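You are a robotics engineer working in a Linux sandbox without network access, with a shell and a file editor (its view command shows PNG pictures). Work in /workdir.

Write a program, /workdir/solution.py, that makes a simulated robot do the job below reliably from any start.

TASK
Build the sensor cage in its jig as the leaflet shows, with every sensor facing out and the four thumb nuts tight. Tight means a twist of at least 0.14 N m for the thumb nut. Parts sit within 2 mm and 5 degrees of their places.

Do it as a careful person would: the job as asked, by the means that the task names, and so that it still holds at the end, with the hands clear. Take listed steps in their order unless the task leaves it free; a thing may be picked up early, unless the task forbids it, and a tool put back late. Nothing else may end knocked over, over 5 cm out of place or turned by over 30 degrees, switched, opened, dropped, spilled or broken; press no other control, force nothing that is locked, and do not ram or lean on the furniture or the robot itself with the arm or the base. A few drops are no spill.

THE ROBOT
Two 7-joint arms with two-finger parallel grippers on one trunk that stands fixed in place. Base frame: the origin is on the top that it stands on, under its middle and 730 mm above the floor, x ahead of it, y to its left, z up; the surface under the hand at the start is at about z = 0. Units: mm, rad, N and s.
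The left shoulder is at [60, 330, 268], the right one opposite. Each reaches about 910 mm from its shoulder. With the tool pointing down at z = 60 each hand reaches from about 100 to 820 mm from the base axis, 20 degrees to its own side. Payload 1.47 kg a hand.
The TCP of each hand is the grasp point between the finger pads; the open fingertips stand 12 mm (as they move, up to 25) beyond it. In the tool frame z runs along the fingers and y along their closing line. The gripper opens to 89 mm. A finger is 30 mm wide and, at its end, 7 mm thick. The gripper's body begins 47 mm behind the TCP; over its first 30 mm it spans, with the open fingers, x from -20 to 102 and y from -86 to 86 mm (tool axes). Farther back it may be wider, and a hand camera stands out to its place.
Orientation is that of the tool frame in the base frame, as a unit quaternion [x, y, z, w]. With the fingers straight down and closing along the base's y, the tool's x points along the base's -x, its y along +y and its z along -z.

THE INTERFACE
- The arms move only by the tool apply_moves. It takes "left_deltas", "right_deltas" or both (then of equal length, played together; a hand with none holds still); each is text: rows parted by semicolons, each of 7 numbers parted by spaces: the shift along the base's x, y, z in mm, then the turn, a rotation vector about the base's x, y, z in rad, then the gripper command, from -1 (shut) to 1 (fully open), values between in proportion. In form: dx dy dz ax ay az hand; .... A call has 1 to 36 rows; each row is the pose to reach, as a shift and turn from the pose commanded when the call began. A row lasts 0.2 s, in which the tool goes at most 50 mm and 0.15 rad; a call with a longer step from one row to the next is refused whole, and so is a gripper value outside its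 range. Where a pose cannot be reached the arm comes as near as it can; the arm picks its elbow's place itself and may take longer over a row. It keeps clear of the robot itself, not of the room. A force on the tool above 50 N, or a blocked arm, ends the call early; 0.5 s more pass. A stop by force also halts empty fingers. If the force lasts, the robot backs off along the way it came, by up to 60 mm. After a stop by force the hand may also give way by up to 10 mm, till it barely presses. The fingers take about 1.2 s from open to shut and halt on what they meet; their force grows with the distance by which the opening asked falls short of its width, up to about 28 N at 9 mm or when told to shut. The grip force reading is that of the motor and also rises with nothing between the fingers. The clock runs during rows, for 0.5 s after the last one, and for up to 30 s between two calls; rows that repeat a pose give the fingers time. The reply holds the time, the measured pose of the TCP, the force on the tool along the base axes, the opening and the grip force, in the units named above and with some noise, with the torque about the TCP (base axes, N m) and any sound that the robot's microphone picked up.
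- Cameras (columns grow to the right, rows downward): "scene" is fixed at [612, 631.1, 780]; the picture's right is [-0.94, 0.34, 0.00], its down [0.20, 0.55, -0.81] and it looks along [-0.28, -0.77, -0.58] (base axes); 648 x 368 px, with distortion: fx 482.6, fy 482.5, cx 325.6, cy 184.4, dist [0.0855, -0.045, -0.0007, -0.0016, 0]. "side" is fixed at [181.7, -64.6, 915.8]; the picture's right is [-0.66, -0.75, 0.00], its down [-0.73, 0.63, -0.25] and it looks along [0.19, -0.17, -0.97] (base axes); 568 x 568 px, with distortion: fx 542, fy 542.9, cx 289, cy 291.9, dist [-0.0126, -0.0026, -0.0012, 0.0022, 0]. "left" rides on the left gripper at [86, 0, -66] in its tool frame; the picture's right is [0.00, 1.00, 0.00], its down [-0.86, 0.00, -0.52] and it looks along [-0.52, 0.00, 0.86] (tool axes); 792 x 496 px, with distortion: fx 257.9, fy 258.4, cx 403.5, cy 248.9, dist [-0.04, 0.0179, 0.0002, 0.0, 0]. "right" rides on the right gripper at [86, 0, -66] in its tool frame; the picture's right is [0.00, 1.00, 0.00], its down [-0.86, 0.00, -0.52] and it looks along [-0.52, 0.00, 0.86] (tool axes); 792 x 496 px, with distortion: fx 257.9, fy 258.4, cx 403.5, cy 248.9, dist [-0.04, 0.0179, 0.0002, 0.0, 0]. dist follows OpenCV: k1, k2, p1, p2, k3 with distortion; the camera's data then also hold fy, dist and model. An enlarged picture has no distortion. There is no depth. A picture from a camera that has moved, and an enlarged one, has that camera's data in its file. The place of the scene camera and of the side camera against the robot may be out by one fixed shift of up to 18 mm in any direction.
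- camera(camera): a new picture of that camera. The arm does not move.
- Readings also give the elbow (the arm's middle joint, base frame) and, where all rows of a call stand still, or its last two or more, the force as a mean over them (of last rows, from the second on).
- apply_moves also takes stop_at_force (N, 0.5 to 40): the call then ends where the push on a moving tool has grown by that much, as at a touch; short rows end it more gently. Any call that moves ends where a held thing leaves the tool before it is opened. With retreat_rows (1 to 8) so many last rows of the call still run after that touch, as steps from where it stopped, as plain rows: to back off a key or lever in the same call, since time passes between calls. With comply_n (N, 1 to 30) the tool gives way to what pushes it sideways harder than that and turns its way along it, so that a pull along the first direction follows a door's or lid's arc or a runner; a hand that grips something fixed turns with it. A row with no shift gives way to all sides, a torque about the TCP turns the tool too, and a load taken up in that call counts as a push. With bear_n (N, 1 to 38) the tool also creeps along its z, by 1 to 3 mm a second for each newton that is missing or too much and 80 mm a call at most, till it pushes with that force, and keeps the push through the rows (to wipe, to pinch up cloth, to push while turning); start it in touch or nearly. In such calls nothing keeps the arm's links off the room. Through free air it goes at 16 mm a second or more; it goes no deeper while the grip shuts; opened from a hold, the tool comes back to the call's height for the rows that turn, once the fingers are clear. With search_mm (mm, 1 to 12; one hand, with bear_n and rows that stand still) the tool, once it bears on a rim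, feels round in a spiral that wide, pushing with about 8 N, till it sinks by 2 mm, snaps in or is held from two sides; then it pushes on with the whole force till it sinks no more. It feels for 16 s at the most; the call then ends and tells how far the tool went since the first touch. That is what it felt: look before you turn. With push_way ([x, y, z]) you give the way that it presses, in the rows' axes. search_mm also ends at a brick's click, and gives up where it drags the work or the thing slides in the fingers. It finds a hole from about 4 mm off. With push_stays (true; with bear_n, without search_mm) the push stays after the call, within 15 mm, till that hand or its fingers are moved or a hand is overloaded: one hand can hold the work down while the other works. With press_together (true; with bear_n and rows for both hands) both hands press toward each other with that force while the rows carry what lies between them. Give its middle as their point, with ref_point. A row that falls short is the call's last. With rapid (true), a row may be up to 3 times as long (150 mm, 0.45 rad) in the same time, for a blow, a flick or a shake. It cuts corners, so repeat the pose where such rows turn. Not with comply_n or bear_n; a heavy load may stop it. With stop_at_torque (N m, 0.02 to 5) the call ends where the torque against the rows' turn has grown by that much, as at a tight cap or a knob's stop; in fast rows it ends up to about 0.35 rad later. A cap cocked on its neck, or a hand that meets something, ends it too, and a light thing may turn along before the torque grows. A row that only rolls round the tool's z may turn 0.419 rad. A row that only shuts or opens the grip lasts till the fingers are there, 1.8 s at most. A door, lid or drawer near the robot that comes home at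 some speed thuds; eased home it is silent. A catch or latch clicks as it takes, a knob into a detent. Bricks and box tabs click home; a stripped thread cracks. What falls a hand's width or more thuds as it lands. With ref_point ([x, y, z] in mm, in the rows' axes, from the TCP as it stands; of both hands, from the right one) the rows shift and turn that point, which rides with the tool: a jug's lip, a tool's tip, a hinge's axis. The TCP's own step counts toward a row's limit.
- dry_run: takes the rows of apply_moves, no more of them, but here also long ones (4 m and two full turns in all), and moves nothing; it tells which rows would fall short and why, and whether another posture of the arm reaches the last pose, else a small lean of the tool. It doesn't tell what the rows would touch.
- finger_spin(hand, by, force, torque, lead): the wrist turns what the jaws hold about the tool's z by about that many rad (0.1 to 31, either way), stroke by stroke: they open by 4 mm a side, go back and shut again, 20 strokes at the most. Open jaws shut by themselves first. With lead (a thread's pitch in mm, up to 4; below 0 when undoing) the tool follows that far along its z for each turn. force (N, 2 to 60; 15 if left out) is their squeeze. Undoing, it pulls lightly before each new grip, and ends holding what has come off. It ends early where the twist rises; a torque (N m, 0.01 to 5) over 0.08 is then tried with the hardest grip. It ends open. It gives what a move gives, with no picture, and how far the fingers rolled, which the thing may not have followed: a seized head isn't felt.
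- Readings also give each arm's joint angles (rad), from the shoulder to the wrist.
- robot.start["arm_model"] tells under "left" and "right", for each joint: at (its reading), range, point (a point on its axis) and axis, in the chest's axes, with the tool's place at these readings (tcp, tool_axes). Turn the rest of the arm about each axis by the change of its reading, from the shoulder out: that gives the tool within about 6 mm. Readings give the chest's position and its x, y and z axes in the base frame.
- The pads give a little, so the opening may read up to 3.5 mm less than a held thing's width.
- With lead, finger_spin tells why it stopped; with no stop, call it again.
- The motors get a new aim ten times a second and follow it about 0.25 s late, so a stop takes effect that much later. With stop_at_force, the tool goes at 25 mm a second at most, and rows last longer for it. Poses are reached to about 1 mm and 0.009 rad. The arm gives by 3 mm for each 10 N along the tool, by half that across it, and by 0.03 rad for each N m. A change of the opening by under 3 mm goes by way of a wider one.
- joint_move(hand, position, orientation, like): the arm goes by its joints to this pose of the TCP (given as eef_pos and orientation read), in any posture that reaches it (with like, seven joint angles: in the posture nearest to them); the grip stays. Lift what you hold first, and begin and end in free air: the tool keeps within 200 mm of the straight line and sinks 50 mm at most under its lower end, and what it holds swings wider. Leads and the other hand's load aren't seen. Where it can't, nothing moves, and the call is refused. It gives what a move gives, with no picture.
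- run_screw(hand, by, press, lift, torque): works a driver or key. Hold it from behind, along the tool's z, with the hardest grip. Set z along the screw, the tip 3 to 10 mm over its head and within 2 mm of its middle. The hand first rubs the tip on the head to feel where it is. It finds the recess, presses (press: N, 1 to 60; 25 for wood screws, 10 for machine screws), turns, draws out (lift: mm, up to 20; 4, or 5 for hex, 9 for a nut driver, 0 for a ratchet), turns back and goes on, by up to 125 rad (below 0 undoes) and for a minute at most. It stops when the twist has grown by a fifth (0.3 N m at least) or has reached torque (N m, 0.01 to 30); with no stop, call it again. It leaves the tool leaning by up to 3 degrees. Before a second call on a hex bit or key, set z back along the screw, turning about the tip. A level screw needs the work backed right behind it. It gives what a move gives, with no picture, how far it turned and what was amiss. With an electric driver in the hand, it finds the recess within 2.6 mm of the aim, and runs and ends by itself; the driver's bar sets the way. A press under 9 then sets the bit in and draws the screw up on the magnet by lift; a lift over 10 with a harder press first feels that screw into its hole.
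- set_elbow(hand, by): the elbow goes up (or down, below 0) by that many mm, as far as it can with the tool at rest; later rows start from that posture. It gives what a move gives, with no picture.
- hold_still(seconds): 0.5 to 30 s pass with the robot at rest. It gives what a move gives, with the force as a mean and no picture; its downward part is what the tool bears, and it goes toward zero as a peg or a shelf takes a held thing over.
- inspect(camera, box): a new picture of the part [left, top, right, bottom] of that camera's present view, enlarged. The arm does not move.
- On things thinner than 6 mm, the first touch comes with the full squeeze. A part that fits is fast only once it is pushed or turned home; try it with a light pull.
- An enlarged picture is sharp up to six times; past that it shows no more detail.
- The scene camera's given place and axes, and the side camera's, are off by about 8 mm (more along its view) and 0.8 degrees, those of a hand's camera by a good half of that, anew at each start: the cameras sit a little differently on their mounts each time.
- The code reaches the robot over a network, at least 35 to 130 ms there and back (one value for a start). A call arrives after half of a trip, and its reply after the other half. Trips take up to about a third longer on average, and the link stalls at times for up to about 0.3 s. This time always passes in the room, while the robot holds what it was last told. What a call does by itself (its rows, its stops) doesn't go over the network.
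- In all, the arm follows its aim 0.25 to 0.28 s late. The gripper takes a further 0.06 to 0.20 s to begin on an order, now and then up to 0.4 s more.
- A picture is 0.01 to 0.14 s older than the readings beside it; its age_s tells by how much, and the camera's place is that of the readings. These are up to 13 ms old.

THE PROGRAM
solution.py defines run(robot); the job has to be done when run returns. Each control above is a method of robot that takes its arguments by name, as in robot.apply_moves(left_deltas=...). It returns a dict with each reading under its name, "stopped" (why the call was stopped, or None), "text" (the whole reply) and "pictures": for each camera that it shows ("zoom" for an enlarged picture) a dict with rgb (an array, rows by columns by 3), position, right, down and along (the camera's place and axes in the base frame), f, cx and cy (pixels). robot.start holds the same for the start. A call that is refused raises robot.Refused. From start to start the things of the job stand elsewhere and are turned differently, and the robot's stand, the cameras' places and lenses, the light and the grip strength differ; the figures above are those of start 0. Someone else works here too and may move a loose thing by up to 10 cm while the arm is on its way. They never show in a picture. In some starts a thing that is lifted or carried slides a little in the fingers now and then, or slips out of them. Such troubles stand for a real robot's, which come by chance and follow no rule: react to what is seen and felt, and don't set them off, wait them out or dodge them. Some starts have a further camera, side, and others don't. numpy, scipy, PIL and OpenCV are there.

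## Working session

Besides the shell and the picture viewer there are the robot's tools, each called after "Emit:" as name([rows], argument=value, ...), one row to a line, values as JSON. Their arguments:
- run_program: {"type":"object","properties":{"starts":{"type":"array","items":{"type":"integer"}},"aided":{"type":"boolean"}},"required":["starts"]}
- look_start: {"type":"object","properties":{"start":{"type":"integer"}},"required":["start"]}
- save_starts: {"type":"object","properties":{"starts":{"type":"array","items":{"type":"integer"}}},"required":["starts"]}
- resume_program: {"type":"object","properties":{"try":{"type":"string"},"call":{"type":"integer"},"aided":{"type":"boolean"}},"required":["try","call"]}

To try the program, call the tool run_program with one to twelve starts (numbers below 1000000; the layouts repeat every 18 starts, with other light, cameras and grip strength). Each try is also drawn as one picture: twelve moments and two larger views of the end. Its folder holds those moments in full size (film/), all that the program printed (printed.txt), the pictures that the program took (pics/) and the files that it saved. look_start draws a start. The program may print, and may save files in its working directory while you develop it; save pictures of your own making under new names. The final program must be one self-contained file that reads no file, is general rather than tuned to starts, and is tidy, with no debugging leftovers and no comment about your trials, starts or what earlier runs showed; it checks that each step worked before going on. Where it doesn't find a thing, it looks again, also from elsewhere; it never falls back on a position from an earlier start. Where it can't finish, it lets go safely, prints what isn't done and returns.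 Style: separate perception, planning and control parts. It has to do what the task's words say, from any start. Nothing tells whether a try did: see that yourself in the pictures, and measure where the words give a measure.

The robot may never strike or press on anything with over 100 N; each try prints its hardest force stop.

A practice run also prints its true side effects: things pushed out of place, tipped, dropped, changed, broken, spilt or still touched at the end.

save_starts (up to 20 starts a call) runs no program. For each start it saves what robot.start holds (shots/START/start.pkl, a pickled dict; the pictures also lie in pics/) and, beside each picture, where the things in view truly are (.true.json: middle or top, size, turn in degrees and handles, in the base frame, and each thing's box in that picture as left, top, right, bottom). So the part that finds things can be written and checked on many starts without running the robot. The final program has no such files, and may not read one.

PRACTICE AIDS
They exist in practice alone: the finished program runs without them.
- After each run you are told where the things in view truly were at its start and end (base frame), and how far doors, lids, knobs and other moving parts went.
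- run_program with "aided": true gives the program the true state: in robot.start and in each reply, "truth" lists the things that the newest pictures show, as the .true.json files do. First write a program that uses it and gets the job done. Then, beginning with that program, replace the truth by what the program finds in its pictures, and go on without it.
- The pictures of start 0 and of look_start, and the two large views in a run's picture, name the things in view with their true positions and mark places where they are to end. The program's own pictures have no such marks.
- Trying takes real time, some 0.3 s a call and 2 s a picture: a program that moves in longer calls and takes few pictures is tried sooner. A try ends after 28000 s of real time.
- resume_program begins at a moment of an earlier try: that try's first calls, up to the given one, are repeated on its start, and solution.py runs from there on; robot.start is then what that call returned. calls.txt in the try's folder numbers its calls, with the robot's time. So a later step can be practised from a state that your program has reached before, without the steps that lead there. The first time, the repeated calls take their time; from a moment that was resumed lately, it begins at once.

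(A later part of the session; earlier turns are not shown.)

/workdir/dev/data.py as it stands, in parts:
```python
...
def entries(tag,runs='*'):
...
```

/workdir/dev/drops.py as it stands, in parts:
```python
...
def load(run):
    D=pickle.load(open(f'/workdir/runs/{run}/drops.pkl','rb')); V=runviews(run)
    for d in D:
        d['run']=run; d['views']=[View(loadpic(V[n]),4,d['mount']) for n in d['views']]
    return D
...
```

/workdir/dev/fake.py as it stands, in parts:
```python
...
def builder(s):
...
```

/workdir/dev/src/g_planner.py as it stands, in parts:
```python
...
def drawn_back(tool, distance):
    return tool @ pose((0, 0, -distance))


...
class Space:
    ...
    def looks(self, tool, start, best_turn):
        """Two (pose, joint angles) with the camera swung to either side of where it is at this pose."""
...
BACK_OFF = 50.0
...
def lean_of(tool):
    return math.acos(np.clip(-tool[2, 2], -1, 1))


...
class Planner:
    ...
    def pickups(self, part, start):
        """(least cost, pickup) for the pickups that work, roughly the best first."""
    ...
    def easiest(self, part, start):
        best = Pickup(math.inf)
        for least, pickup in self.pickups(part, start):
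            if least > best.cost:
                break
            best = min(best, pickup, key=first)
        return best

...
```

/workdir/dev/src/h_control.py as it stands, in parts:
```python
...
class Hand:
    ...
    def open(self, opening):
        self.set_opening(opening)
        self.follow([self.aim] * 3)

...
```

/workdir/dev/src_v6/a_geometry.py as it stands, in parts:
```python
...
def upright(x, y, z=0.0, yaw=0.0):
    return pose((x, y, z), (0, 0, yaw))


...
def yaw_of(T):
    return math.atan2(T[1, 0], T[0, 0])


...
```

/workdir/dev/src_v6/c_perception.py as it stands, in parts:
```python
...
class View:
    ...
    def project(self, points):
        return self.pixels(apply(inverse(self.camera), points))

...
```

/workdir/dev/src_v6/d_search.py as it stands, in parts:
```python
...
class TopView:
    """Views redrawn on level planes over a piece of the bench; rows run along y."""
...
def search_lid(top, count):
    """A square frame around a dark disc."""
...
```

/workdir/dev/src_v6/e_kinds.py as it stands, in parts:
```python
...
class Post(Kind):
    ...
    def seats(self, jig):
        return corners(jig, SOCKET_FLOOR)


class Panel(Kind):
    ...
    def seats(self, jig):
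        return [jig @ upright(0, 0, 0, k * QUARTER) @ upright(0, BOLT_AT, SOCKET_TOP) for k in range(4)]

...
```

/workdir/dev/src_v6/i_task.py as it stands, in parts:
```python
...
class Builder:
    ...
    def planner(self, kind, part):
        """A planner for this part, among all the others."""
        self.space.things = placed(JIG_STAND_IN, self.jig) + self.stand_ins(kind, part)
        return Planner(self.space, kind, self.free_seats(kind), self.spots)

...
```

```bash
cd /workdir/dev; cat fake_out.txt; W=250 ./lg 032_start193 0 200 | sed -E 's/F \[[^]]*\] T \[[^]]*\] //; s/\{.by.*0.8\} //' | grep -v "SIGHT\|FIT\|look_round" | awk 'NR<=60 || NR>125' | cut -c1-210
```

```text
0 | 1.4 1.4 1.8 2.4 | 1.0 2.6 6.5 9.2 | 6.1L | 2.2 1.9 2.8 6.9 34s
1 | 1.3 1.4 2.0 2.2 | 4.0 3.7 6.8 7.9 | 4.5L | 2.0 3.1 5.8L 3.3 29s
2 | 1.4 1.6 2.0 2.1h | 3.6 4.2 7.9 9.5L | 6.8LL | 2.1 2.1 2.6 2.9 43s
3 | 1.3 1.8 1.8 2.0 | 8.0 6.4 7.8 6.8 | 1.6 | 3.5 4.6 2.3 2.6 44s
4 | 1.5 1.4 1.6 1.9h | 1.1 2.6 6.2 9.0 | 4.5L | 4.2 4.3 2.7 8.6LL 29s
5 | 1.3 1.4 1.7 1.9 | 1.7 2.2 5.1 5.4 | 5.9Lh | 2.0 2.2 2.7 3.8 37s
6 | 1.3 1.5hh 1.8 2.1h | 1.5 2.2 5.1 5.5 | 7.2LL | 2.7 2.2 2.8 2.9 29s
7 | 1.5 1.3 1.8 1.9h | 1.2 2.4 5.7 6.7 | 4.3L | 6.5 2.7 5.0L 2.7 39s
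8 | 1.3 1.5 2.6 2.3 | 3.0 3.5 6.1 7.7 | 4.6L | 1.8 9.9L 4.6L 2.1 35s
9 | 1.3 1.3 1.9 2.2 | 1.3 2.8 6.5 8.5 | 6.0Lhh | 2.3 4.3L 2.6 2.9 39s
10 | 1.1 1.3 2.5 2.3 | 1.7 3.7 7.1 10.3 | 5.4L | 2.2 2.7 7.6LL 8.1 29s
11 | 1.7 2.1 3.8 4.4L | 2.6 6.2 7.2 8.1 | 7.3LL | 2.0 2.8 4.2L 4.4L 35s
12 | 1.3 1.6 3.8 4.7L | 4.8 8.2L 9.2L 10.7 | 6.9LL | 2.2 3.1 4.3L 7.1LL 51s
13 | 3.3L 3.4L 5.6L 5.4L | 2.2 6.8L 9.4LL 13.6L | 4.6Lhh | 2.5 9.0LLhh 3.2 5.4L 55s
14 | 1.3 1.2 1.7 1.9h | 2.0 3.4 7.2 8.5 | 3.9L | 4.8L 2.2 1.9 3.3h 44s
15 | 1.3 1.3 1.8 2.0hh | 1.4 2.8 6.3 7.6 | 5.3L | 2.1 2.8 2.7 4.2 39s
16 | 1.6 1.5 2.3 2.4 | 1.3 2.5 5.7 6.5 | 7.9LL | 2.0 2.0 3.7 5.4L 44s
17 | 1.3 1.4 1.8 2.5 | 1.8 3.3 6.7 9.1 | 6.1L | 1.8 2.6 3.1 3.6 36s
=== STEP thumb nut fitted [0, 3]
 TROUBLE examine it is not where it was expected
1 1396s apply hunt>hunt [193.9 -306. 241.4] w 28.9 0.2 el -486 
2 1398s apply hunt>hunt [194. -306. 241.2] w 4.0 0.0 el -486 
 HUNTED thumb nut [31. -238. 6.] [(array([30., -238., 4.]), array([-0., -0., 1.])), (array([363., -189., 4.]), array([-0. , 0.1, 1.]))] 61s
=== STEP thumb nut fitted [0, 3]
 TROUBLE examine it is not where it was expected
17 1448s apply hunt>hunt [173.8 -106.7 239.8] w 4.0 0.0 el -445 
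18 1449s apply hunt>hunt [173.8 -106.7 239.8] w 4.0 0.1 el -445 
 HUNTED thumb nut [30.32 -238.09 3.95] [(array([30., -238., 4.]), array([0.1, 0.1, 1.])), (array([363., -189., 4.]), array([-0.1, 0.1, 1.]))] 77s
=== STEP thumb nut fitted [0, 3]
31 1492s joint examine>travel [358.4 -363.7 280.5] w 4.0 0.2 el -315 [-0.11 -0.62 0. 2.44 0. 1.32 -2.63] 
32 1494s joint examine>travel [358.5 -363.8 280.1] w 4.0 0.0 el -316 [-0.11 -0.61 -0. 2.44 -0. 1.32 -0.98] 
33 1498s joint examine>travel [14.1 -216.1 200.6] w 4.0 0.1 el -457 [2.19 -0.74 -0.05 2.73 -0.1 1.7 -1.] 
35 1500s joint examine>travel [14.3 -215.6 199.6] w 4.0 0.1 el -461 [2.16 -0.74 -0.02 2.74 -0.1 1.7 0.37] 
 LOCATE 1 thumb nut [34, 36] [31.18 -238.06 6.43] yaw 1.8 z [0.02 0.03 1.] moved [1.04 0.26 2.31] [1.64 -4.1 1.61] sup 0.90
 PLAN 9.05 5.37 [30.75 -237.1 32.34] yaw 114.3 up [-12.34 27.29] w 19.3 [0. 0. 7.5] [2.16 -0.74 -0.19 2.74 -0.09 1.69 0.08] 3s
37 1509s joint pick>approach>travel [20.2 -213.3 195.6] w 4.0 0.1 el -462 [2.11 -0.74 -0.15 2.74 -0.08 1.68 0.05] 
38 1514s apply pick>approach sf8 [21.1 -213.9 76.] w 28.8 0.0 el -396 
40 1516s apply pick>approach [23.5 -219.1 66.3] w 28.8 0.1 el -390 
41 1518s apply pick>approach sf6 [31.3 -237.2 32.2] w 28.8 0.0 el -373 
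42 1520s apply pick [31.3 -237.2 32.3] w 19.3 23.9 el -373 
43 1521s apply pick sf15 [32. -236.5 37.3] w 19.3 24.0 el -379 SHORT: right hand out of reach, approached as far as the arm can: row 3 (row 3: the arm would meet the robot's body; short by 7.0 mm and 0.0 rad)
44 1522s apply pick sf15 [32. -236.6 37.2] w 19.3 24.7 el -379 SHORT: right hand out of reach, approached as far as the arm can: row 1 (row 1: the arm would meet the robot's body; short by 4.0 mm and 0.0 rad)
45 1523s apply pick sf15 [32. -236.6 37.3] w 19.3 24.1 el -379 SHORT: right hand out of reach, approached as far as the arm can: row 1 (row 1: the arm would meet the robot's body; short by 4.0 mm and 0.0 rad)
46 1527s apply pick sf15 [21.4 -212.9 79.8] w 19.3 23.8 el -302 
47 1529s apply pick [21.5 -213. 79.7] w 19.3 23.9 el -302 
48 1530s apply pick>rise [22.5 -212.2 194.3] w 19.3 24.1 el -373 
 HOLD 3 moved [-0.05 0.15 -0.48] [0. 0.01 0.01] sup 0.94 far 0.5 
 DELIVER 3.82 seat 1 [192.19 -305.79 88.5] z [0. 0. 1.] tool [192.79 -305.2 120.58] yaw 44.9 up [21.22 21.15] [0.59 -0.73 -0.1 2.74 -0.19 1.67 -0.21] off [0. 0. -0.] [-0. 0. -0.]
50 1535s joint deliver>travel [358.5 -364.1 280.2] w 19.3 24.7 el -319 [-0.1 -0.62 -0.01 2.44 -0.01 1.32 0.5] 
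51 1537s joint deliver>travel [358.5 -363.5 280.5] w 19.3 23.8 el -320 [-0.09 -0.62 -0.02 2.44 -0.01 1.32 -0.21] 
52 1538s joint deliver>travel [193.1 -305. 195.4] w 19.3 24.0 el -419 [0.58 -0.73 -0.09 2.74 -0.19 1.67 -0.22] 
 HOLD 4 moved [-0.06 0.16 -0.53] [0. 0.08 0.01] sup 0.96 far 0.6 
54 1540s apply deliver>insert>enter [193.3 -305. 195.3] w 19.3 23.7 el -419 
55 1542s apply deliver>insert>enter sf8 [192.5 -306.2 148.6] w 19.3 23.6 el -409 
56 1544s apply deliver>insert>enter sf5 [192.9 -305. 132.4] w 19.3 23.1 el -405 
57 1546s apply deliver>insert>enter [193. -304.9 132.5] w 19.3 23.5 el -405 
58 1549s apply deliver>insert>enter sf5 [192.9 -305.3 124.5] w 19.3 24.1 el -397 stopped in row 14 F
59 1551s apply deliver>insert>push_home [193.3 -305.5 124.4] w 19.3 23.7 el -381 
60 1552s apply release [193.3 -305.5 124.4] w 29.1 0.0 el -381 
61 1554s apply release [219.6 -299.1 167.6] w 29.1 0.1 el -378 
=== STEP thumb nut fitted [0, 3]
62 1556s apply examine>travel>rise [219.9 -298.5 195.7] w 29.1 0.1 el -379 
63 1557s joint examine>travel [201.4 -301.7 196.6] w 29.1 0.1 el -407 [0.36 -0.94 -0.08 2.81 -0.09 1.57 -0.76] 
65 1560s joint examine>travel [201.5 -301.8 197.] w 29.1 0.0 el -395 [0.31 -0.95 -0.04 2.81 -0.07 1.57 0.61] 
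 LOCATE 5 thumb nut [64, 66] [192.15 -306.22 98.2] yaw -45.1 z [-0.01 0.01 1.] moved [-0.04 -0.43 3.7] [-0.45 -0.38 -0.] sup 0.94
67 1567s joint tighten>approach>travel [357.9 -363.1 279.8] w 29.1 0.1 el -318 [-0.1 -0.62 -0.01 2.44 -0.01 1.32 0.61] 
68 1572s joint tighten>approach>travel [357.5 -363.2 280.1] w 29.1 0.1 el -471 [1.54 -0.58 -1.16 2.04 2.6 -1.39 -1.96] 
69 1573s joint tighten>approach>travel [191.4 -306.1 189.4] w 29.1 0.0 el -478 [0.97 -0.74 -0.43 2.73 2.82 -1.13 -1.96] 
70 1576s apply tighten>approach sf8 [192.6 -305.5 169.8] w 29.1 0.0 el -468 
72 1577s apply tighten>approach [192.7 -305.6 159.9] w 29.1 0.0 el -467 
73 1580s apply tighten>approach sf6 [192.8 -306.7 119.4] w 29.1 0.0 el -451 
74 1597s finge tighten [192.2 -305.8 119.] w 30.2 0.0 el -375 [0.45 -0.48 -0.18 2.83 3.02 -0.79 -0.64] fingers rolled: 1.588 | strokes: 3
75 1598s apply tighten [191.7 -305.9 169.6] w 28.9 0.1 el -391 
76 1600s joint tighten [192.2 -305.7 169.9] w 28.9 0.1 el -508 [1.21 -0.8 -0.56 2.78 2.7 -1.12 -1.75] 
77 1603s apply tighten sf8 [192.7 -306.3 120.6] w 28.9 0.0 el -488 
78 1620s finge tighten [192.2 -306.5 120.] w 30.6 0.1 el -406 [0.68 -0.52 -0.34 2.83 2.92 -0.81 -0.56] fingers rolled: 1.588 | strokes: 3
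79 1622s apply tighten [191.2 -306.6 170.2] w 28.8 0.1 el -424 
80 1624s joint tighten [192.6 -306.1 168.9] w 28.8 0.0 el -508 [1.21 -0.81 -0.57 2.79 2.69 -1.12 -1.75] 
146 2006s apply tighten [191.1 -305.6 150.3] w 28.9 0.1 el -533 
147 2007s apply tighten [191.2 -305.4 166.3] w 28.9 0.1 el -534 
-- joint_move REFUSED tighten it found no way there; nothing moved [192.27 -306.11 166.27] [0.99 -0.6 -0.53 2.85 2.76 -0.86 -1.94]
 TROUBLE a thumb nut could not be fitted
Traceback (most recent call last):
 File "solution.py", line 2166, in run
 try: _run(_Spy(robot))
 ~~~~^^^^^^^^^^^^^
 File "solution.py", line 2187, in _x
 b.fit_all(nut); b.stand_clear()
 ~~~~~~~~~^^^^^
 File "solution.py", line 2010, in fit_all
 raise Trouble(f'a {kind.name} could not be fitted')
<run_path>.Trouble: a thumb nut could not be fitted
```

```bash
cd /workdir/dev; W=330 ./lg 032_start193 81 147 | sed -E 's/F \[[^]]*\] T \[[^]]*\] //; s/\{.by.*0.8\} //; s/right hand out of reach, approached as far as the arm can//' | grep "finge \|joint\|SHORT\|stopped" | cut -c1-220 | (head -8; echo ...; tail -12)
```

```text
82 1644s finge tighten [192.1 -306.7 118.5] w 30.2 0.0 el -401 [0.64 -0.52 -0.31 2.84 2.93 -0.81 -0.48] fingers rolled: 1.588 | strokes: 3
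84 1648s joint tighten [192.6 -306. 169.5] w 29.1 0.1 el -510 [1.22 -0.81 -0.57 2.79 2.69 -1.12 -1.75] 
86 1668s finge tighten [192.6 -305.8 119.2] w 31.2 0.0 el -404 [0.68 -0.52 -0.34 2.84 2.92 -0.81 -0.55] fingers rolled: 1.588 | strokes: 3
88 1671s joint tighten [192.8 -305.9 169.] w 28.4 0.0 el -511 [1.22 -0.81 -0.57 2.79 2.69 -1.12 -1.74] 
90 1691s finge tighten [191.8 -306.2 118.7] w 29.5 0.1 el -405 [0.68 -0.52 -0.33 2.84 2.91 -0.81 -0.54] fingers rolled: 1.588 | strokes: 3
92 1694s joint tighten [192.5 -305.9 168.8] w 29.5 0.1 el -507 [1.21 -0.81 -0.58 2.79 2.69 -1.12 -1.75] 
94 1714s finge tighten [192.4 -305.4 117.7] w 30.7 0.0 el -404 [0.67 -0.51 -0.33 2.84 2.92 -0.8 -0.51] fingers rolled: 1.588 | strokes: 3
96 1717s joint tighten [192.9 -305.9 168.5] w 28.6 0.1 el -512 [1.22 -0.81 -0.58 2.79 2.69 -1.12 -1.74] 
...
```

```bash
cd /workdir/dev; W=360 ./lg 032_start193 136 147 | sed -E 's/F \[[^]]*\] T \[[^]]*\] //; s/\{.by.*0.8\} //; s/right hand out of reach, approached as far as the arm can//' | cut -c1-260
```

```text
136 1952s finge tighten [192.2 -305.8 117.1] w 31.1 0.1 el -402 [0.67 -0.51 -0.32 2.84 2.92 -0.8 -0.51] fingers rolled: 1.588 | strokes: 3
137 1954s apply tighten [190.5 -306.6 167.7] w 28.8 0.1 el -423 
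138 1956s joint tighten [192.1 -306.2 166.5] w 28.8 0.1 el -513 [1.22 -0.81 -0.57 2.8 2.69 -1.11 -1.73] 
139 1958s apply tighten sf8 [192.5 -306.4 126.7] w 28.8 0.1 el -499 
140 1960s apply tighten sf8 [191.8 -306.9 116.6] w 28.8 0.0 el -492 
141 1977s finge tighten [192. -306.3 116.] w 29.8 0.0 el -405 [0.66 -0.51 -0.33 2.84 2.92 -0.8 -0.47] fingers rolled: 1.588 | strokes: 3
142 1978s apply tighten [191.5 -308.5 166.1] w 29.8 0.0 el -423 
143 1980s joint tighten [192.5 -306.3 166.1] w 29.8 0.0 el -508 [1.21 -0.8 -0.57 2.79 2.69 -1.11 -1.74] 
144 1983s apply tighten sf8 [191.5 -306.5 117.1] w 29.8 0.0 el -487 
145 2005s finge tighten [191.7 -305.2 117.4] w 30.3 0.0 el -518 [1.37 -0.81 -0.72 2.91 2.53 -0.98 -2.04] fingers rolled: 1.606 | strokes: 2
146 2006s apply tighten [191.1 -305.6 150.3] w 28.9 0.1 el -533 
147 2007s apply tighten [191.2 -305.4 166.3] w 28.9 0.1 el -534 
-- joint_move REFUSED tighten it found no way there; nothing moved [192.27 -306.11 166.27] [0.99 -0.6 -0.53 2.85 2.76 -0.86 -1.94]
 TROUBLE a thumb nut could not be fitted
Traceback (most recent call last):
 File "solution.py", line 2166, in run
 try: _run(_Spy(robot))
 ~~~~^^^^^^^^^^^^^
 File "solution.py", line 2187, in _x
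 b.fit_all(nut); b.stand_clear()
 ~~~~~~~~~^^^^^
 File "solution.py", line 2010, in fit_all
 raise Trouble(f'a {kind.name} could not be fitted')
<run_path>.Trouble: a thumb nut could not be fitted
```

```bash
cd /workdir/dev; sed -n '/^class Nut/,$p' src/e_kinds.py; cat > t33.py <<'E'
from fake import *
b=builder(13); post,panel,lid,nut=b.kinds
b.jig=pickle.load(open('/workdir/runs/027_start193/cal.pkl','rb'))[0]
for k in b.kinds:
    b.loose[k]=[]
    if k is not nut: b.fitted[k]=dict(enumerate(k.seats(b.jig)))
for p in [(31,-238,0,0),(30.3,-238.1,-2,0),(30.3,-238.1,0,0),(31,-238,0,.2),(31,-238,0,1),(33,-236,0,0),(29,-240,0,0)]:
    g=upright(*p); P=b.planner(nut,g)
    L=list(P.pickups(g,b.hand.angles))
    e=P.easiest(g,b.hand.angles)
    print(p,len(L),[ (round(x.cost,1),round(math.degrees(yaw_of(x.tool))),round(lean_of(x.tool),2)) for _,x in L][:8], len(b.space.looks(drawn_back(e.tool,BACK_OFF),e.angles,nut.look_turn)) if e.tool is not None else None)
E
OMP_NUM_THREADS=1 python t33.py
```

```text
class Nut(Kind):
    name, shape = 'thumb nut', NUT
    slack = (7, 7, 8, 0.14, 0.14, 0)
    spread = (3, 3, 4, 0.06, 0.06, 0)
    slide, way_in = 10, -2.0
    entry = BOLT_TOP - SOCKET_FLOOR - POST_HEIGHT - LID_THICKNESS
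    stand_in = [cone(0, 0, 0, NUT_HEIGHT, 9.6, 9.6, HIDES, 8)]
    pinches = [Pinch(7.5 * Z, X, NUT_WIDTH, 29, 5)]
    stances = (Z, Y, -Y)

    def guesses(self, top):
        return [upright(x, y, BOARD_TOP / 2) for score, x, y, _ in search_nuts(top, 6) if score > 0.25]

    def leads(self, top, homes):
        spots = np.maximum(yellow_spots(top, 8), yellow_spots(top, 20))
        peaks = search_nuts(top, 6) + top.peaks(lambda yaw: spots, [0], 8, 15)
        for _, guess in distinct([(-rank, upright(x, y, 6)) for rank, (_, x, y, _) in enumerate(peaks)], self):
            yield from self.variants(guess)

    def variants(self, guess):
        """Upright, upside down, and on its side."""
        level = self.stance(Z, self.middle(guess), 0)
        return ([(level, self.slack), (self.turned(level, math.pi * X), self.slack)]
                + [(self.stance(Y, self.middle(guess), yaw), (7, 8, 7, 0.1, 0.27, 0)) for yaw in turns(2 * math.pi, 30)])

    def merit(self, support, part, top):
        middle = self.middle(part)
        return (support + top.value_at(yellow_spots(top, middle[2]), middle)) / 2

    def twins(self, part):
        level = math.atan2(-part[2, 0], part[2, 1]) if tilt_of(part) > 0.1 else 0.0
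        return [part @ upright(0, 0, 0, level + yaw) for yaw in turns(math.pi, 22.5)]

    def seats(self, jig):
        return corners(jig, SOCKET_FLOOR + POST_HEIGHT + LID_THICKNESS)

    def seatings(self, seat):
        return [seat @ upright(0, 0, 0, yaw) for yaw in turns(2 * math.pi, 22.5)]

    def sits(self, part, seat, height=2.0):
        return gap(part, seat) < 2.5 and abs(part[2, 3] - seat[2, 3]) < height and part[2, 2] > math.cos(0.2)

    def topple(self, rest):
        return 0.45 if is_upright(rest) else 0.2


def sensor_evidence(views, panel):
    """Above zero if the sensor is on the panel's +y face: its board is speckled, the back of the panel plain."""
    x, z = np.meshgrid(np.arange(-11, 11, 0.3), np.arange(-6, 6, 0.6) + PANEL_HEIGHT / 2)
    total = 0.0
    for view in views:
        face = np.sign(apply(inverse(panel), view.camera[:3, 3])[1])
        points = apply(panel, np.dstack([x, np.full(x.shape, 2.0 * face), z]))
        patch = brightness(sample(view.rgb, view.project(points)).astype(np.float32))
        total += face * (np.abs(patch - cv2.blur(patch, (15, 1))).mean() - 0.05)
    return total


(31, -238, 0, 0) 17 [(np.float64(6.6), 90, 0.55), (np.float64(5.6), 112, 0.55), (np.float64(5.8), 135, 0.55), (np.float64(7.2), 158, 0.55), (np.float64(31.2), -135, 0.55), (np.float64(9.2), 45, 0.55), (np.float64(6.6), 68, 0.55), (np.float64(9.7), -45, 0.8)] 0
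(30.3, -238.1, -2, 0) 17 [(np.float64(6.9), 90, 0.55), (np.float64(5.9), 112, 0.55), (np.float64(6.0), 135, 0.55), (np.float64(7.5), 158, 0.55), (np.float64(28.6), -135, 0.55), (np.float64(9.6), 45, 0.55), (np.float64(6.9), 68, 0.55), (np.float64(10.1), -45, 0.8)] 0
(30.3, -238.1, 0, 0) 17 [(np.float64(6.6), 90, 0.55), (np.float64(5.6), 112, 0.55), (np.float64(5.7), 135, 0.55), (np.float64(7.2), 158, 0.55), (np.float64(31.3), -135, 0.55), (np.float64(9.3), 45, 0.55), (np.float64(6.6), 68, 0.55), (np.float64(9.7), -45, 0.8)] 0
(31, -238, 0, 0.2) 17 [(np.float64(6.9), 101, 0.55), (np.float64(5.3), 124, 0.55), (np.float64(6.4), 146, 0.55), (np.float64(9.7), 169, 0.55), (np.float64(12.5), -11, 0.55), (np.float64(7.5), 56, 0.55), (np.float64(5.9), 79, 0.55), (np.float64(10.5), -56, 0.8)] 2
(31, -238, 0, 1) 17 [(np.float64(6.4), 147, 0.55), (np.float64(10.4), 170, 0.55), (np.float64(12.4), -10, 0.55), (np.float64(7.3), 57, 0.55), (np.float64(5.9), 80, 0.55), (np.float64(6.7), 102, 0.55), (np.float64(5.3), 125, 0.55), (np.float64(9.3), -33, 0.8)] 2
(33, -236, 0, 0) 18 [(np.float64(6.6), 90, 0.55), (np.float64(5.8), 112, 0.55), (np.float64(5.7), 135, 0.55), (np.float64(7.2), 158, 0.55), (np.float64(20.5), -135, 0.55), (np.float64(8.7), 45, 0.55), (np.float64(6.3), 68, 0.55), (np.float64(9.4), -45, 0.8)] 2
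(29, -240, 0, 0) 14 [(np.float64(6.5), 90, 0.55), (np.float64(5.5), 112, 0.55), (np.float64(5.8), 135, 0.55), (np.float64(7.2), 158, 0.55), (np.float64(43.9), -135, 0.55), (np.float64(9.8), 45, 0.55), (np.float64(6.9), 68, 0.55), (np.float64(8.1), 0, 0.8)] 2
```

```bash
cd /workdir/dev; W=200 ./lg 027_start191 287 345 | grep -v "look_round>ring" | sed -E 's/F \[[^]]*\] T \[[^]]*\] //' | cut -c1-170 | head -60; sed -n '/^class Kind/,/^class Post/p;/^class Lid/,/^class Nut/p' src/e_kinds.py
```

```text
287 550s joint pick>approach>travel [124.6 -461.6 169.9] w 16.1 0.1 el -220 [-0.87 -0.66 0.07 2.78 -0.16 1.53 -0.35] 
288 554s apply pick>approach sf8 [125.3 -461.1 81.1] w 37.9 0.0 el -272 
 FIT [289] moved [-1.4 0.4 -1.09] [0.08 -0.46 -0.24] sup 0.71
 FIT 42 [284, 286, 289] moved [-0.03 -0.03 -0.13] [-0.53 0.08 -0.03] sup 0.55
290 556s apply pick>approach [120.8 -459.1 72.7] w 37.9 0.1 el -274 
291 559s apply pick>approach sf6 [101.2 -450.8 38.4] w 37.9 0.0 el -293 
292 560s apply pick [101.2 -450.7 38.4] w 21.6 27.6 el -293 
293 562s apply pick sf15 [100.9 -450.6 58.] w 21.6 28.2 el -269 
294 564s apply pick [100.9 -450.6 57.9] w 21.6 28.1 el -269 
295 565s apply pick>rise [101.6 -450.4 169.8] w 21.6 28.4 el -198 
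 HOLD 43 moved [0.42 0.44 0.23] [-0.08 0.1 0.16] sup 0.80 far 0.9 
 DELIVER 3.07 seat 0 [285.77 -300.46 86.5] z [0. 0. 1.] tool [286.93 -297.65 124.1] yaw 67.4 up [11.52 27.68] [0.26 -0.44 0.21 2.64 -0.28 1.36 -0.62] off [0. 0. 0.] [-0. 
297 569s joint deliver>travel [286.9 -296.5 169.5] w 0.1 22.0 el -339 [0.26 -0.44 0.22 2.64 -0.28 1.36 -0.62] stopped (right hand): the held thing left the tool
 TROUBLE deliver>travel it slipped out of the fingers
298 571s apply hunt>hunt [286.5 -296.7 239.9] w 0.1 23.4 el -346 
299 572s apply hunt>hunt [286.6 -296.7 239.8] w 4.0 0.1 el -348 
 SIGHT [-38. 34. 17.] z [-0.29 0.15 0.94] sup 0.24
 SIGHT [290. -306. 107.] z [0.11 0.06 0.99] sup 0.23
 SIGHT [209. -464. 24.] z [0.05 -0.23 0.97] sup 0.20
 HUNTED slip ring panel [286.9 -296.5 169.5] [(array([98., -449., 18.]), array([-0., 0., 1.]))] 45s
=== STEP slip ring panel fitted []
312 599s joint examine>travel [124.3 -461.1 174.2] w 4.0 0.0 el -218 [-0.87 -0.67 0.08 2.78 -0.16 1.55 -1.04] 
314 601s joint examine>travel [124.6 -461.1 173.6] w 4.0 0.0 el -221 [-0.86 -0.67 0.06 2.78 -0.17 1.55 0.02] 
 LOCATE 44 slip ring panel [313, 315] [107.37 -446.5 18.24] yaw 91.9 z [-0.01 0.01 1.] moved [8.9 2.9 0.06] [-0.07 -0.33 4.44] sup 0.06
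 TROUBLE examine it is not where it was expected
316 605s apply hunt>hunt [124.9 -460.4 240.6] w 4.0 0.1 el -207 
317 606s apply hunt>hunt [124.8 -460.4 240.3] w 4.0 0.1 el -207 
 SIGHT [279. -300. 28.] z [0. -0.02 1.] sup 0.23
 SIGHT [291. -303. 97.] z [0.05 0.06 1.] sup 0.22
 SIGHT [206. -467. 33.] z [-0.04 -0.31 0.95] sup 0.26
 SIGHT [315. -333. 29.] z [0.19 0.16 0.97] sup 0.23
 HUNTED slip ring panel [98.47 -449.4 18.18] [(array([98., -449., 18.]), array([-0., 0., 1.]))] 39s
=== STEP slip ring panel fitted []
330 631s joint examine>travel [302. -447.5 257.8] w 4.0 0.1 el -271 [-0.38 -0.74 -0.05 2.57 -0.04 1.31 2.57] 
331 636s joint examine>travel [124.4 -460.8 174.9] w 4.0 0.0 el -218 [-0.88 -0.68 0.08 2.78 -0.16 1.55 -1.04] 
333 638s joint examine>travel [124.7 -461.1 173.1] w 4.0 0.0 el -220 [-0.85 -0.68 0.06 2.78 -0.17 1.54 0.02] 
 LOCATE 45 slip ring panel [332, 334] [96.8 -444.82 23.68] yaw 96.1 z [0.03 -0.07 1.] moved [-1.67 4.58 5.51] [5.06 1.69 8.6] sup 0.04
 TROUBLE examine it is not where it was expected
335 641s apply hunt>hunt [123.6 -459.7 239.7] w 4.0 0.1 el -209 
336 643s apply hunt>hunt [123.7 -459.7 239.6] w 4.0 0.0 el -209 
class Kind:
    """Each kind has `guesses` for its parts as they are laid out, and `leads` for those that have strayed."""

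    look_turn = 0.7                             # the camera swings this far to both sides of a part
    slack = (12, 12, 2, 0.02, 0.02, 0.28)       # how far a guess may be off, along and about the part's axes
    spread = (3, 3, 4, 0.02, 0.02, 0.1)         # the same, once it has been scanned for
    slide = 24                                  # how far it can be seen to have slid in the fingers
    way_in = 4.0                                # how far it goes past the mouth of its seat once it has found it
    stances = (Z,)                              # the directions that point up when a part is set aside

    def bounds(self, part, margin=0.0):
        points = self.shape.points
        low, high = points.min(0) - margin, points.max(0) + margin
        return apply(part, list(itertools.product(*zip(low, high))))

    def middle(self, part):
        return apply(part, self.shape.middle)

    def foot(self, part):
        return apply(part, self.shape.points)[:, 2].min()

    def apart(self, part, other):
        return np.linalg.norm(self.middle(part) - self.middle(other)) > 11

    def turned(self, part, rotvec):
        return part @ turn_about(self.shape.middle, rotvec)

    def straightened(self, part):
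        """A part that all but stands upright, turned about its middle till it does."""
        return turn_about(self.middle(part), aligning(part[:3, 2], Z)) @ part if is_upright(part) else part

    def stance(self, up, middle, yaw):
        return upright(*middle, yaw) @ pose(rotvec=aligning(up, Z)) @ pose(-self.shape.middle)

    def variants(self, guess):
        """(pose, slack) for what is hard to tell from the guess at a distance."""
        return [(guess, self.slack)]

    def merit(self, support, part, top):
        """How much to believe in a part that was seen from a distance."""
        return support

    def twins(self, part):
        """Poses that come to the same."""
        return [part]

    def refine(self, views, guess, reaches, scenery):
        return fit(views, self.shape, guess, self.spread if is_upright(guess) else STRAY_SPREAD, reaches, scenery)

    def locate(self, views, guess, scenery):
        """(support, pose) of the part in close views of the guess."""
        scans = sorted((scan(views, self.shape, *variant, scenery) for variant in self.variants(guess)), key=first)
        starts = [guess, *(part for _, part in scans[-3:]), scan(views, self.shape, guess, STRAY_SLACK, scenery)[1]]
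        return max((self.refine(views, start, (2.5, 1.5, 1, 0.6), scenery) for start in starts), key=first)

    def in_fingers(self, view, hold):
        """(support, pose in the tool's frame) of a held part, which may have slid down or turned between the pads."""
        def settle(start, spread, doubt):
            support, found = fit([view], self.shape, start, spread, (2, 1, 0.6), frame=frame)
            return support - doubt, found

        part, frame = view.tool @ hold, view.tool @ pose(18 * Z)
        fits = [settle(raised(part, -fall), (0.5, 0.5, 2, 0.005, 0.01, 0.005), 0.05 if fall else 0.0)
                for fall in range(0, self.slide + 1, 3)]
        for fall in range(0, self.slide, 8) if max(fits, key=first)[0] < 0.75 else ():
            turned = scan([view], self.shape, raised(part, -fall), (8, 0, 5, 0, 0.25, 0), frame=frame)[1]
            fits.append(settle(turned, (2, 0.5, 3, 0.01, 0.05, 0.01), 0.1))
        support, part = max(fits, key=first)
        return support, inverse(view.tool) @ part

    def cover(self, part):
        """What may hide some of the part where it stands."""
        return []

    def oriented(self, views, part):
        return part

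    def seatings(self, seat):
        return [seat @ upright(0, 0, 0, k * QUARTER) for k in range(4)]

    def reserve(self, seat):
        """The cost of using up a seat that is better kept till last."""
        return 0.0

    def sits(self, part, seat):
        turn = min(np.linalg.norm(rotvec_of(inverse(seating) @ part)) for seating in self.seatings(seat))
        return np.abs(self.middle(part) - self.middle(seat)).max() < 2.5 and turn < 0.09

    def rests(self, spot):
        """Poses in which the part can be set down there."""
        for up, yaw in itertools.product(self.stances, turns(2 * math.pi, 45)):
            rest = self.stance(up, spot, yaw)
            yield raised(rest, -self.foot(rest))

    def props(self, seat):
        """Poses in which the part can be stood up next to a free seat."""
        return []

    def topple(self, rest):
        """How far tilted a part may be let go, and still fall into this rest."""
        return 0.0


class Post(Kind):
class Lid(Kind):
    name, shape = 'slip ring panel', LID
    slack = (8, 8, 2, 0.01, 0.01, 0.05)
    spread = (3, 3, 2, 0.02, 0.02, 0.05)
    entry = BOLT_TOP - SOCKET_FLOOR - POST_HEIGHT
    stand_in = [box(-53, 53, -53, 53, 0, LID_THICKNESS, HIDES), cone(0, 0, 2, LID_HEIGHT, 11, 11, HIDES, 8)]
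    pinches = [Pinch(19 * Z, upright(0, 0, 0, yaw)[:3, 0], HUB_WIDTH, 38, 11) for yaw in turns(math.pi, 22.5)]

    def guesses(self, top):
        return [upright(x, y, 0, yaw) for score, x, y, yaw in search_lid(top, 2) if score > 0.15]

    def leads(self, top, homes):
        return [(upright(x, y, 6, yaw), (5, 5, 8, 0.2, 0.2, 0.04)) for _, x, y, yaw in search_lid(top, 3)]

    def seats(self, jig):
        return [raised(jig, SOCKET_FLOOR + POST_HEIGHT)]


class Nut(Kind):
```

```bash
cd /workdir/dev; cat data.py; grep -n "def search_lid" -A28 src/d_search.py; grep -n "^def scan" -A40 src/c_perception.py; grep -n "STRAY" src/*.py | head -4; grep -n " camera \| inspect " ../runs/027_start191/log.txt | sed -n '/^[0-9]*:30[0-9] /p;/^[0-9]*:31[0-9] /p' | head -12; ls ../runs/027_start191/pics | sed -n '1,3p'
```

```text
from lib import *
KINDS={k.name:k for k in (Post(),Panel(),Lid(),Nut())}
def entries(tag,runs='*'):
    for f in sorted(glob.glob(f'/workdir/runs/{runs}/data.pkl')):
        run=f.split('/')[-2]; P=runviews(run)
        for d in pickle.load(open(f,'rb')):
            if d['tag']==tag:
                d['run']=run; d['K']=KINDS[d['kind']]
                d['V']=lambda d=d,P=P:[View(loadpic(P[n]),o,d['mount']) for n,o in d['views']]
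                if 'scenery' in d: d['scenery']=[Solid(*s) for s in d['scenery']]
                yield d
200:def search_lid(top, count):
201-    """A square frame around a dark disc."""
202-    field = top.mean(LID_THICKNESS, edge_field)
203-    image = top.mean(4, lambda rgb: brightness(rgb) - cv2.blur(brightness(rgb), (61, 61)))
204-    hub = top.average(image, [circle(36), circle(27)]) - top.average(image, [circle(20), circle(8)])
205-    lines = sides_of(rectangle(LID_WIDTH / 2, LID_WIDTH / 2)) + sides_of(rectangle(41, 41)) + sides_of(circle(22))
206-    return top.peaks(lambda yaw: top.along_edges(field, lines, yaw) * np.clip(hub * 2, 0, 1),
207-                     turns(QUARTER, 2), count, 40)
208-
209-
210-def search_rack(top, count):
211-    """A plate, and over it the upper edges of panels that run along its x axis."""
212-    low, high = top.mean(RACK_FLOOR - 2, edge_field), top.mean(RACK_FLOOR + PANEL_HEIGHT, edge_field)
213-    plate = sides_of(rectangle(52, 70))
214-    tops = [((-38, y), (38, y)) for y in RACK_SLOTS]
215-    return top.peaks(lambda yaw: (top.along_edges(low, plate, yaw) + top.along_edges(high, tops, yaw)) / 2,
216-                     turns(math.pi, 2), count, 40)
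217-
218-
219-def yellow_spots(top, height):
220-    yellow = top.mean(height, yellowness)
221-    return np.clip(top.average(yellow, [circle(9), circle(3)]) - top.average(yellow, [circle(20), circle(14)]), 0, 1)
222-
223-
224-def search_nuts(top, count):
225-    """Round yellow things, on the bench or on a board."""
226-    scores = []
227-    for foot in (0, BOARD_TOP):
228-        rim = top.along_edges(top.mean(foot + NUT_HEIGHT, edge_field), sides_of(circle(NUT_WIDTH / 2)), 0)
170:def scan(views, shape, guess, slack, scenery=(), frame=None):
171-    """(score, pose) of the outline that meets the most contrast, within `slack` of the guess.
172-
173-    Poses are tried at random, at first all over and then ever closer round the best ones.
174-    """
175-    frame = guess @ pose(shape.middle) if frame is None else frame
176-    in_frame = inverse(frame) @ guess
177-    points = apply(in_frame, shape.points)
178-    lever = np.r_[np.ones(3), np.sqrt((np.cross(np.eye(3)[:, None], points) ** 2).sum(2).mean(1))]
179-    outlines = []
180-    for view in views:
181-        seen, across, sign = shape.outline(guess, view.camera[:3, 3], [*view.fingers, *scenery])
182-        pixels = view.project(apply(frame, points[seen]))
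183-        inside = np.flatnonzero(((pixels > 0) & (pixels < view.size)).all(1))
184-        chosen = inside[::len(inside) * len(views) // 300 + 1]
185-        if len(chosen):
186-            ways = np.stack([across[chosen], shape.tangents[seen[chosen]]]) @ in_frame[:3, :3].T
187-            outlines.append((view, inverse(view.camera) @ frame, points[seen[chosen]], ways, sign[chosen]))
188-
189-    def evidence(trials, step):
190-        total, count = np.zeros(len(trials)), 20
191-        turned = Rotation.from_rotvec(trials[:, 3:]).as_matrix()
192-        for view, in_camera, outline, ways, sign in outlines:
193-            probes = (outline + np.multiply.outer((-step, step), ways)).reshape(-1, 3).astype(np.float32)
194-            local = probes @ (in_camera[:3, :3] @ turned).astype(np.float32).transpose(0, 2, 1)
195-            local += apply(in_camera, trials[:, None, :3])
196-            before, after = np.split(sample(view.tones, view.pixels(local)), 2, axis=1)
197-            over, along = np.split(after - before, 2, axis=1)
198-            third = np.full(3, 1 / 3, np.float32)
199-            over = np.where(sign != 0, sign * (over @ third), np.abs(over) @ third)
200-            total += (np.clip(over, -1, 1) - np.clip(np.abs(along) @ third, 0, 1)).sum(1)
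201-            count += len(outline)
202-        return total / count
203-
204-    random, slack = np.random.default_rng(0), np.asarray(slack, float)
205-    trials = random.uniform(-1, 1, (int(min(3000, 60 + 2 * np.prod(1 + slack * lever / 1.6))), 6)) * slack
206-    for step, keep in ((1.6, 40), (1.4, 30), (1.2, 20), (1.0, 12), (0.8, 8), (0.7, 6)):
207-        best = trials[np.argsort(-evidence(trials, step))[:keep]]
208-        near = np.repeat(best, 8, 0) + random.normal(size=(8 * len(best), 6)) * np.minimum(slack / 2, (step - 0.4) / lever)
209-        trials = np.vstack([best, near])
210-    scores = evidence(trials, step)
src/e_kinds.py:44:STRAY_SLACK = (5, 5, 5, 0.12, 0.12, 0.12)
src/e_kinds.py:45:STRAY_SPREAD = (2, 2, 3, 0.06, 0.06, 0.1)
src/e_kinds.py:95:        return fit(views, self.shape, guess, self.spread if is_upright(guess) else STRAY_SPREAD, reaches, scenery)
src/e_kinds.py:100:        starts = [guess, *(part for _, part in scans[-3:]), scan(views, self.shape, guess, STRAY_SLACK, scenery)[1]]
399:301 camera hunt>hunt>look_round
401:303 camera hunt>hunt>look_round
403:305 camera hunt>hunt>look_round
405:307 camera hunt>hunt>look_round
407:309 camera hunt>hunt>look_round
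409:311 camera hunt>hunt>look_round
416:313 inspect examine
418:315 inspect examine
424:319 camera hunt>hunt>look_round
000_left.json
000_left.png
000_right.json
```

```bash
cd /workdir/dev; cat > t34.py <<'E'
from data import *
E=list(entries('hunt','027_start191')); print(len(E))
for d in E[:2]:
    V=d['V'](); jig=d['jig']
    top=TopView(V, jig[:2,3]-(380,340), jig[:2,3]+(250,380), 2.0)
    print([np.round(x,2) for x in search_lid(top,5)])
ims=[]
for v in E[1]['V']():
    p=v.project(np.array([[203,-458,10.]]))[0]
    x,y=int(p[0]),int(p[1])
    im=cv2.copyMakeBorder(v.rgb[:,:,::-1].astype(np.uint8),200,200,200,200,0)
    x,y=np.clip(x,0,791),np.clip(y,0,495)
    ims.append(cv2.resize(im[y+80:y+320,x+80:x+320],None,fx=2,fy=2))
cv2.imwrite('v.png',np.vstack([np.hstack(ims[:3]),np.hstack(ims[3:6])]))
E
OMP_NUM_THREADS=1 python t34.py
```

```text
13
[array([   0.21,  203.77, -462.46,    0.77]), array([  0.15, -32.23,  37.54,   0.77]), array([   0.08,  533.77, -134.46,    0.1 ]), array([   0.08,  487.77, -586.46,    0.35]), array([  0.07,  39.77, -12.46,   1.5 ])]
[array([   0.14,  205.77, -474.46,    0.87]), array([   0.12,  273.77, -296.46,    0.03]), array([   0.1 ,  321.77, -332.46,    1.33]), array([   0.07,  451.77, -598.46,    1.08]), array([   0.06,  121.77, -380.46,    0.73])]
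```

View /workdir/dev/v.png

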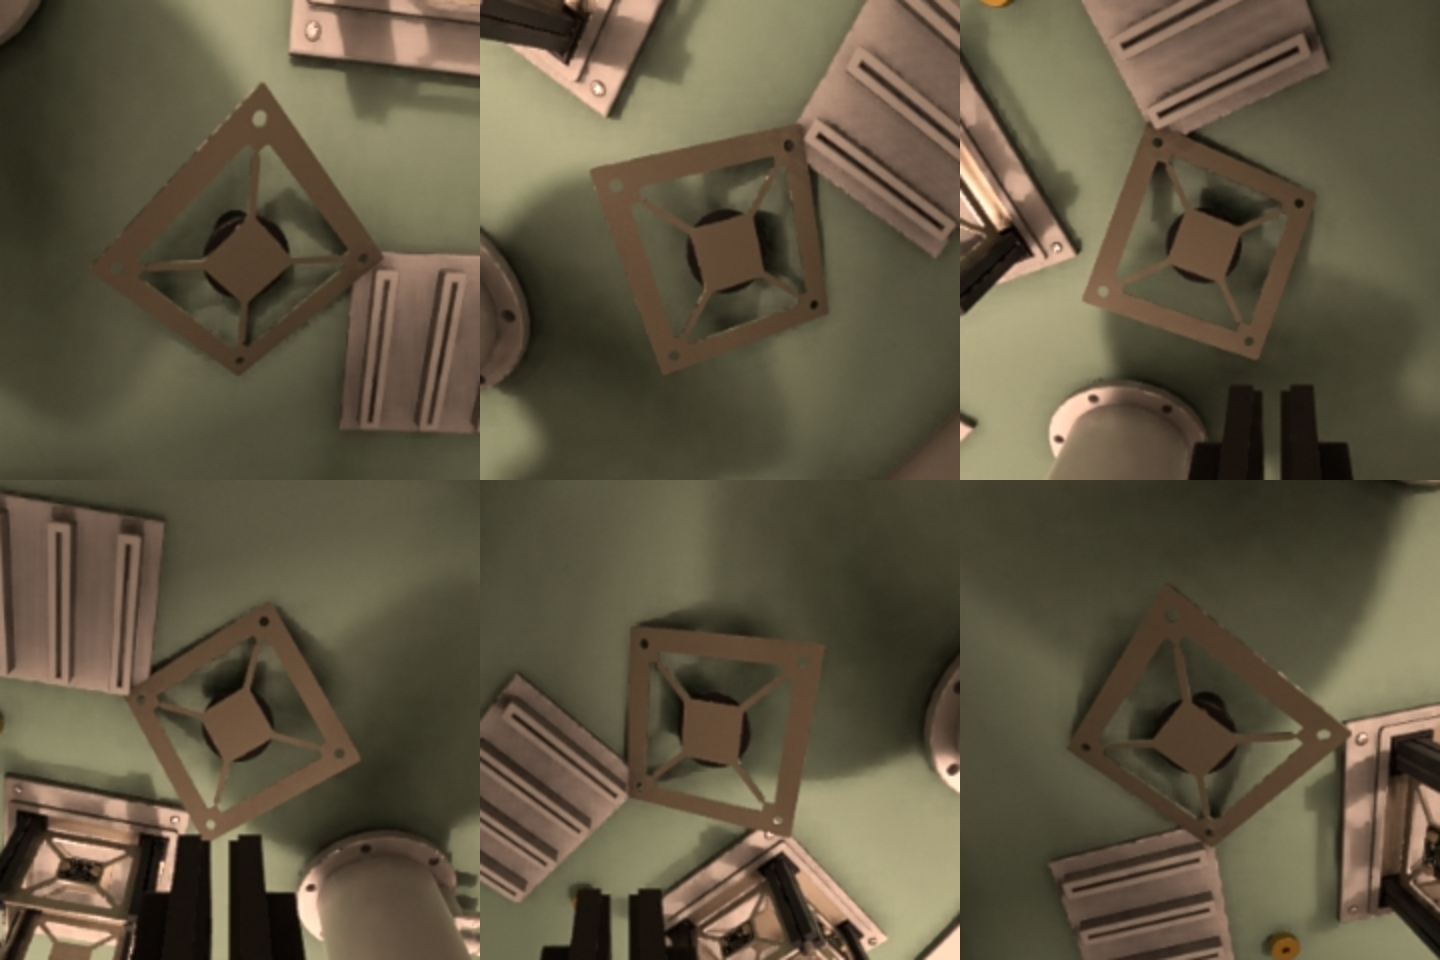

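```bash
cd /workdir/dev; sed -n 1,50p src/e_kinds.py; sed -n '/^class Post/,/^class Lid/p' src/e_kinds.py
```

```text
# ======================================================================================
# The kinds of parts: how each is recognised, where it is held and where it belongs
# ======================================================================================

class Pinch(NamedTuple):
    """A place to hold a part, in its own frame."""
    point: np.ndarray
    closing: np.ndarray
    width: float
    opening: float
    depth: float            # how far past the point the fingertips go, the floor permitting
    floor: float = 2.0      # how near they may come to what the part rests on; at 0 they feel for it
    cost: float = 0.0
    firm: bool = True       # whether it holds the part well enough to put it in its seat


def corners(jig, height):
    return [jig @ upright(0, 0, 0, k * QUARTER) @ upright(BOLT_AT, BOLT_AT, height) for k in range(4)]


def is_upright(part):
    return part[2, 2] > math.cos(0.1)


def stands(part):
    return part[2, 2] > 0.7


def distinct(sightings, kind):
    """Of (score, pose) pairs that stand for the same part, only the best; the best first."""
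    kept = []
    for score, part in sorted(sightings, key=first, reverse=True):
        if all(kind.apart(part, other) for _, other in kept):
            kept.append((score, part))
    return kept


def squeezed(hold, pinch):
    """The pose in the tool's frame into which the shutting fingers push a part."""
    point, closing = apply(hold, pinch.point), hold[:3, :3] @ pinch.closing
    return pose(-point[1] * Y) @ turn_about(point, aligning(closing, np.sign(closing[1]) * Y)) @ hold


STRAY_SLACK = (5, 5, 5, 0.12, 0.12, 0.12)
STRAY_SPREAD = (2, 2, 3, 0.06, 0.06, 0.1)


class Kind:
    """Each kind has `guesses` for its parts as they are laid out, and `leads` for those that have strayed."""

class Post(Kind):
    name, shape = 'corner post', POST
    entry = BOLT_TOP - SOCKET_FLOOR
    stand_in = [box(-7.4, 7.4, -7.4, 7.4, 0, POST_HEIGHT, DARK)]
    pinches = [Pinch(height * Z, closing, POST_WIDTH, 28, 15) for height in (45, 61) for closing in (X, Y)]
    stances = (Z, X, Y, -X, -Y)

    def guesses(self, top):
        return [upright(x, y, BOARD_TOP) for score, x, y, _ in search_posts(top, 6) if score > 0.25]

    def leads(self, top, homes):
        for _, x, y, _ in search_posts(top, 6):
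            for (variant, _), tilt in itertools.product(self.variants(upright(x, y, 4)), (0.03, 0.25)):
                yield variant, (7, 7, 5, tilt, tilt, 0.3)
        for height in (10, 20):
            for _, x, y, yaw in search_lying_posts(top, height + 5, 5):
                yield self.stance(-X, (x, y, height), yaw), (7, 4, 7, 0.08, 0.25, 0.15)

    def variants(self, guess):
        return [(guess @ upright(0, 0, 0, yaw), self.slack) for yaw in turns(QUARTER, 30)]

    def twins(self, part):
        return [twin for twin in (part, self.turned(part, math.pi * X)) if twin[2, 2] > -0.5]

    def seats(self, jig):
        return corners(jig, SOCKET_FLOOR)


class Panel(Kind):
    """Once its sensor has been found, a panel's y axis points to that side."""

    name, shape = 'sensor panel', PANEL
    look_turn = 1.1
    slack = (12, 12, 2, 0.05, 0.01, 0.04)
    spread = (2, 2, 1, 0.04, 0.01, 0.04)
    slide = 0                                   # the hand camera sees a held panel edge on
    entry = SOCKET_FLOOR + POST_HEIGHT - SOCKET_TOP
    stand_in = [box(-39.3, 39.3, -1, 1, 0, PANEL_HEIGHT, HIDES)]
    pinches = ([Pinch(np.array((x, 0, z)), Y, PANEL_THICKNESS, 16, 8.5)
                for x, z in ((0, 61.5), (0, 8.5), (-30.8, 35), (30.8, 35))]
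               + [Pinch(np.array((0, 3.5, 35)), X, 27.3, 36, 1.7, 0, 3, firm=False),
                  Pinch(56 * Z, X, PANEL_WIDTH, 87, 5, 0, 6), Pinch(35 * Z, Z, PANEL_HEIGHT, 80, 5, 0, 6)])
    stances = (Y, -Y)

    def guesses(self, top):
        _, x, y, yaw = search_rack(top, 1)[0]
        return [upright(x, y, RACK_FLOOR, yaw) @ upright(0, slot) for slot in RACK_SLOTS]

    def leads(self, top, homes):
        slots = [part for _, part in distinct([(0, slot) for slot in homes + self.guesses(top)], self)]
        for slot, along, tilt in itertools.product(slots, (-36, 0, 36), (-0.42, -0.21, 0, 0.21, 0.42)):
            yield slot @ pose((along, 0, 2), (tilt, 0, 0)), (18, 12, 4, 0.11, 0.02, 0.06)
        for height in (5, 18):
            for _, x, y, yaw in search_flat_panels(top, height, 3):
                yield self.stance(Y, (x, y, height), yaw), (3, 7, 3, 0.25, 0.05, 0.25)

    def twins(self, part):
        return [twin for twin in (part, self.turned(part, math.pi * Y)) if twin[2, 2] > -0.5]

    def foot(self, part):
        return min(super().foot(part), apply(part, (0, SENSOR_HEIGHT, PANEL_HEIGHT / 2))[2])

    def cover(self, part):
        return placed([box(-46, 46, -6, 6, -5, RAIL_HEIGHT, HIDES)], part) if stands(part) else []

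    def oriented(self, views, part):
        return part if sensor_evidence(views, part) > 0 else self.turned(part, math.pi * Z)

    def seats(self, jig):
        return [jig @ upright(0, 0, 0, k * QUARTER) @ upright(0, BOLT_AT, SOCKET_TOP) for k in range(4)]

    def seatings(self, seat):
        return [seat]

    def reserve(self, seat):
        """A panel that has fallen flat goes in with the hand leaning, for which there is most room at the sides."""
        return 3 * seat[1, 1] ** 2

    def props(self, seat):
        """It leans on the two posts from outside, with its foot on the bench."""
        prop = seat @ pose((0, 32, -SOCKET_TOP), (0.3, 0, 0))
        return [prop, self.turned(prop, math.pi * Z)]

    def topple(self, rest):
        return 0.0 if stands(rest) else 0.9


class Lid(Kind):
```

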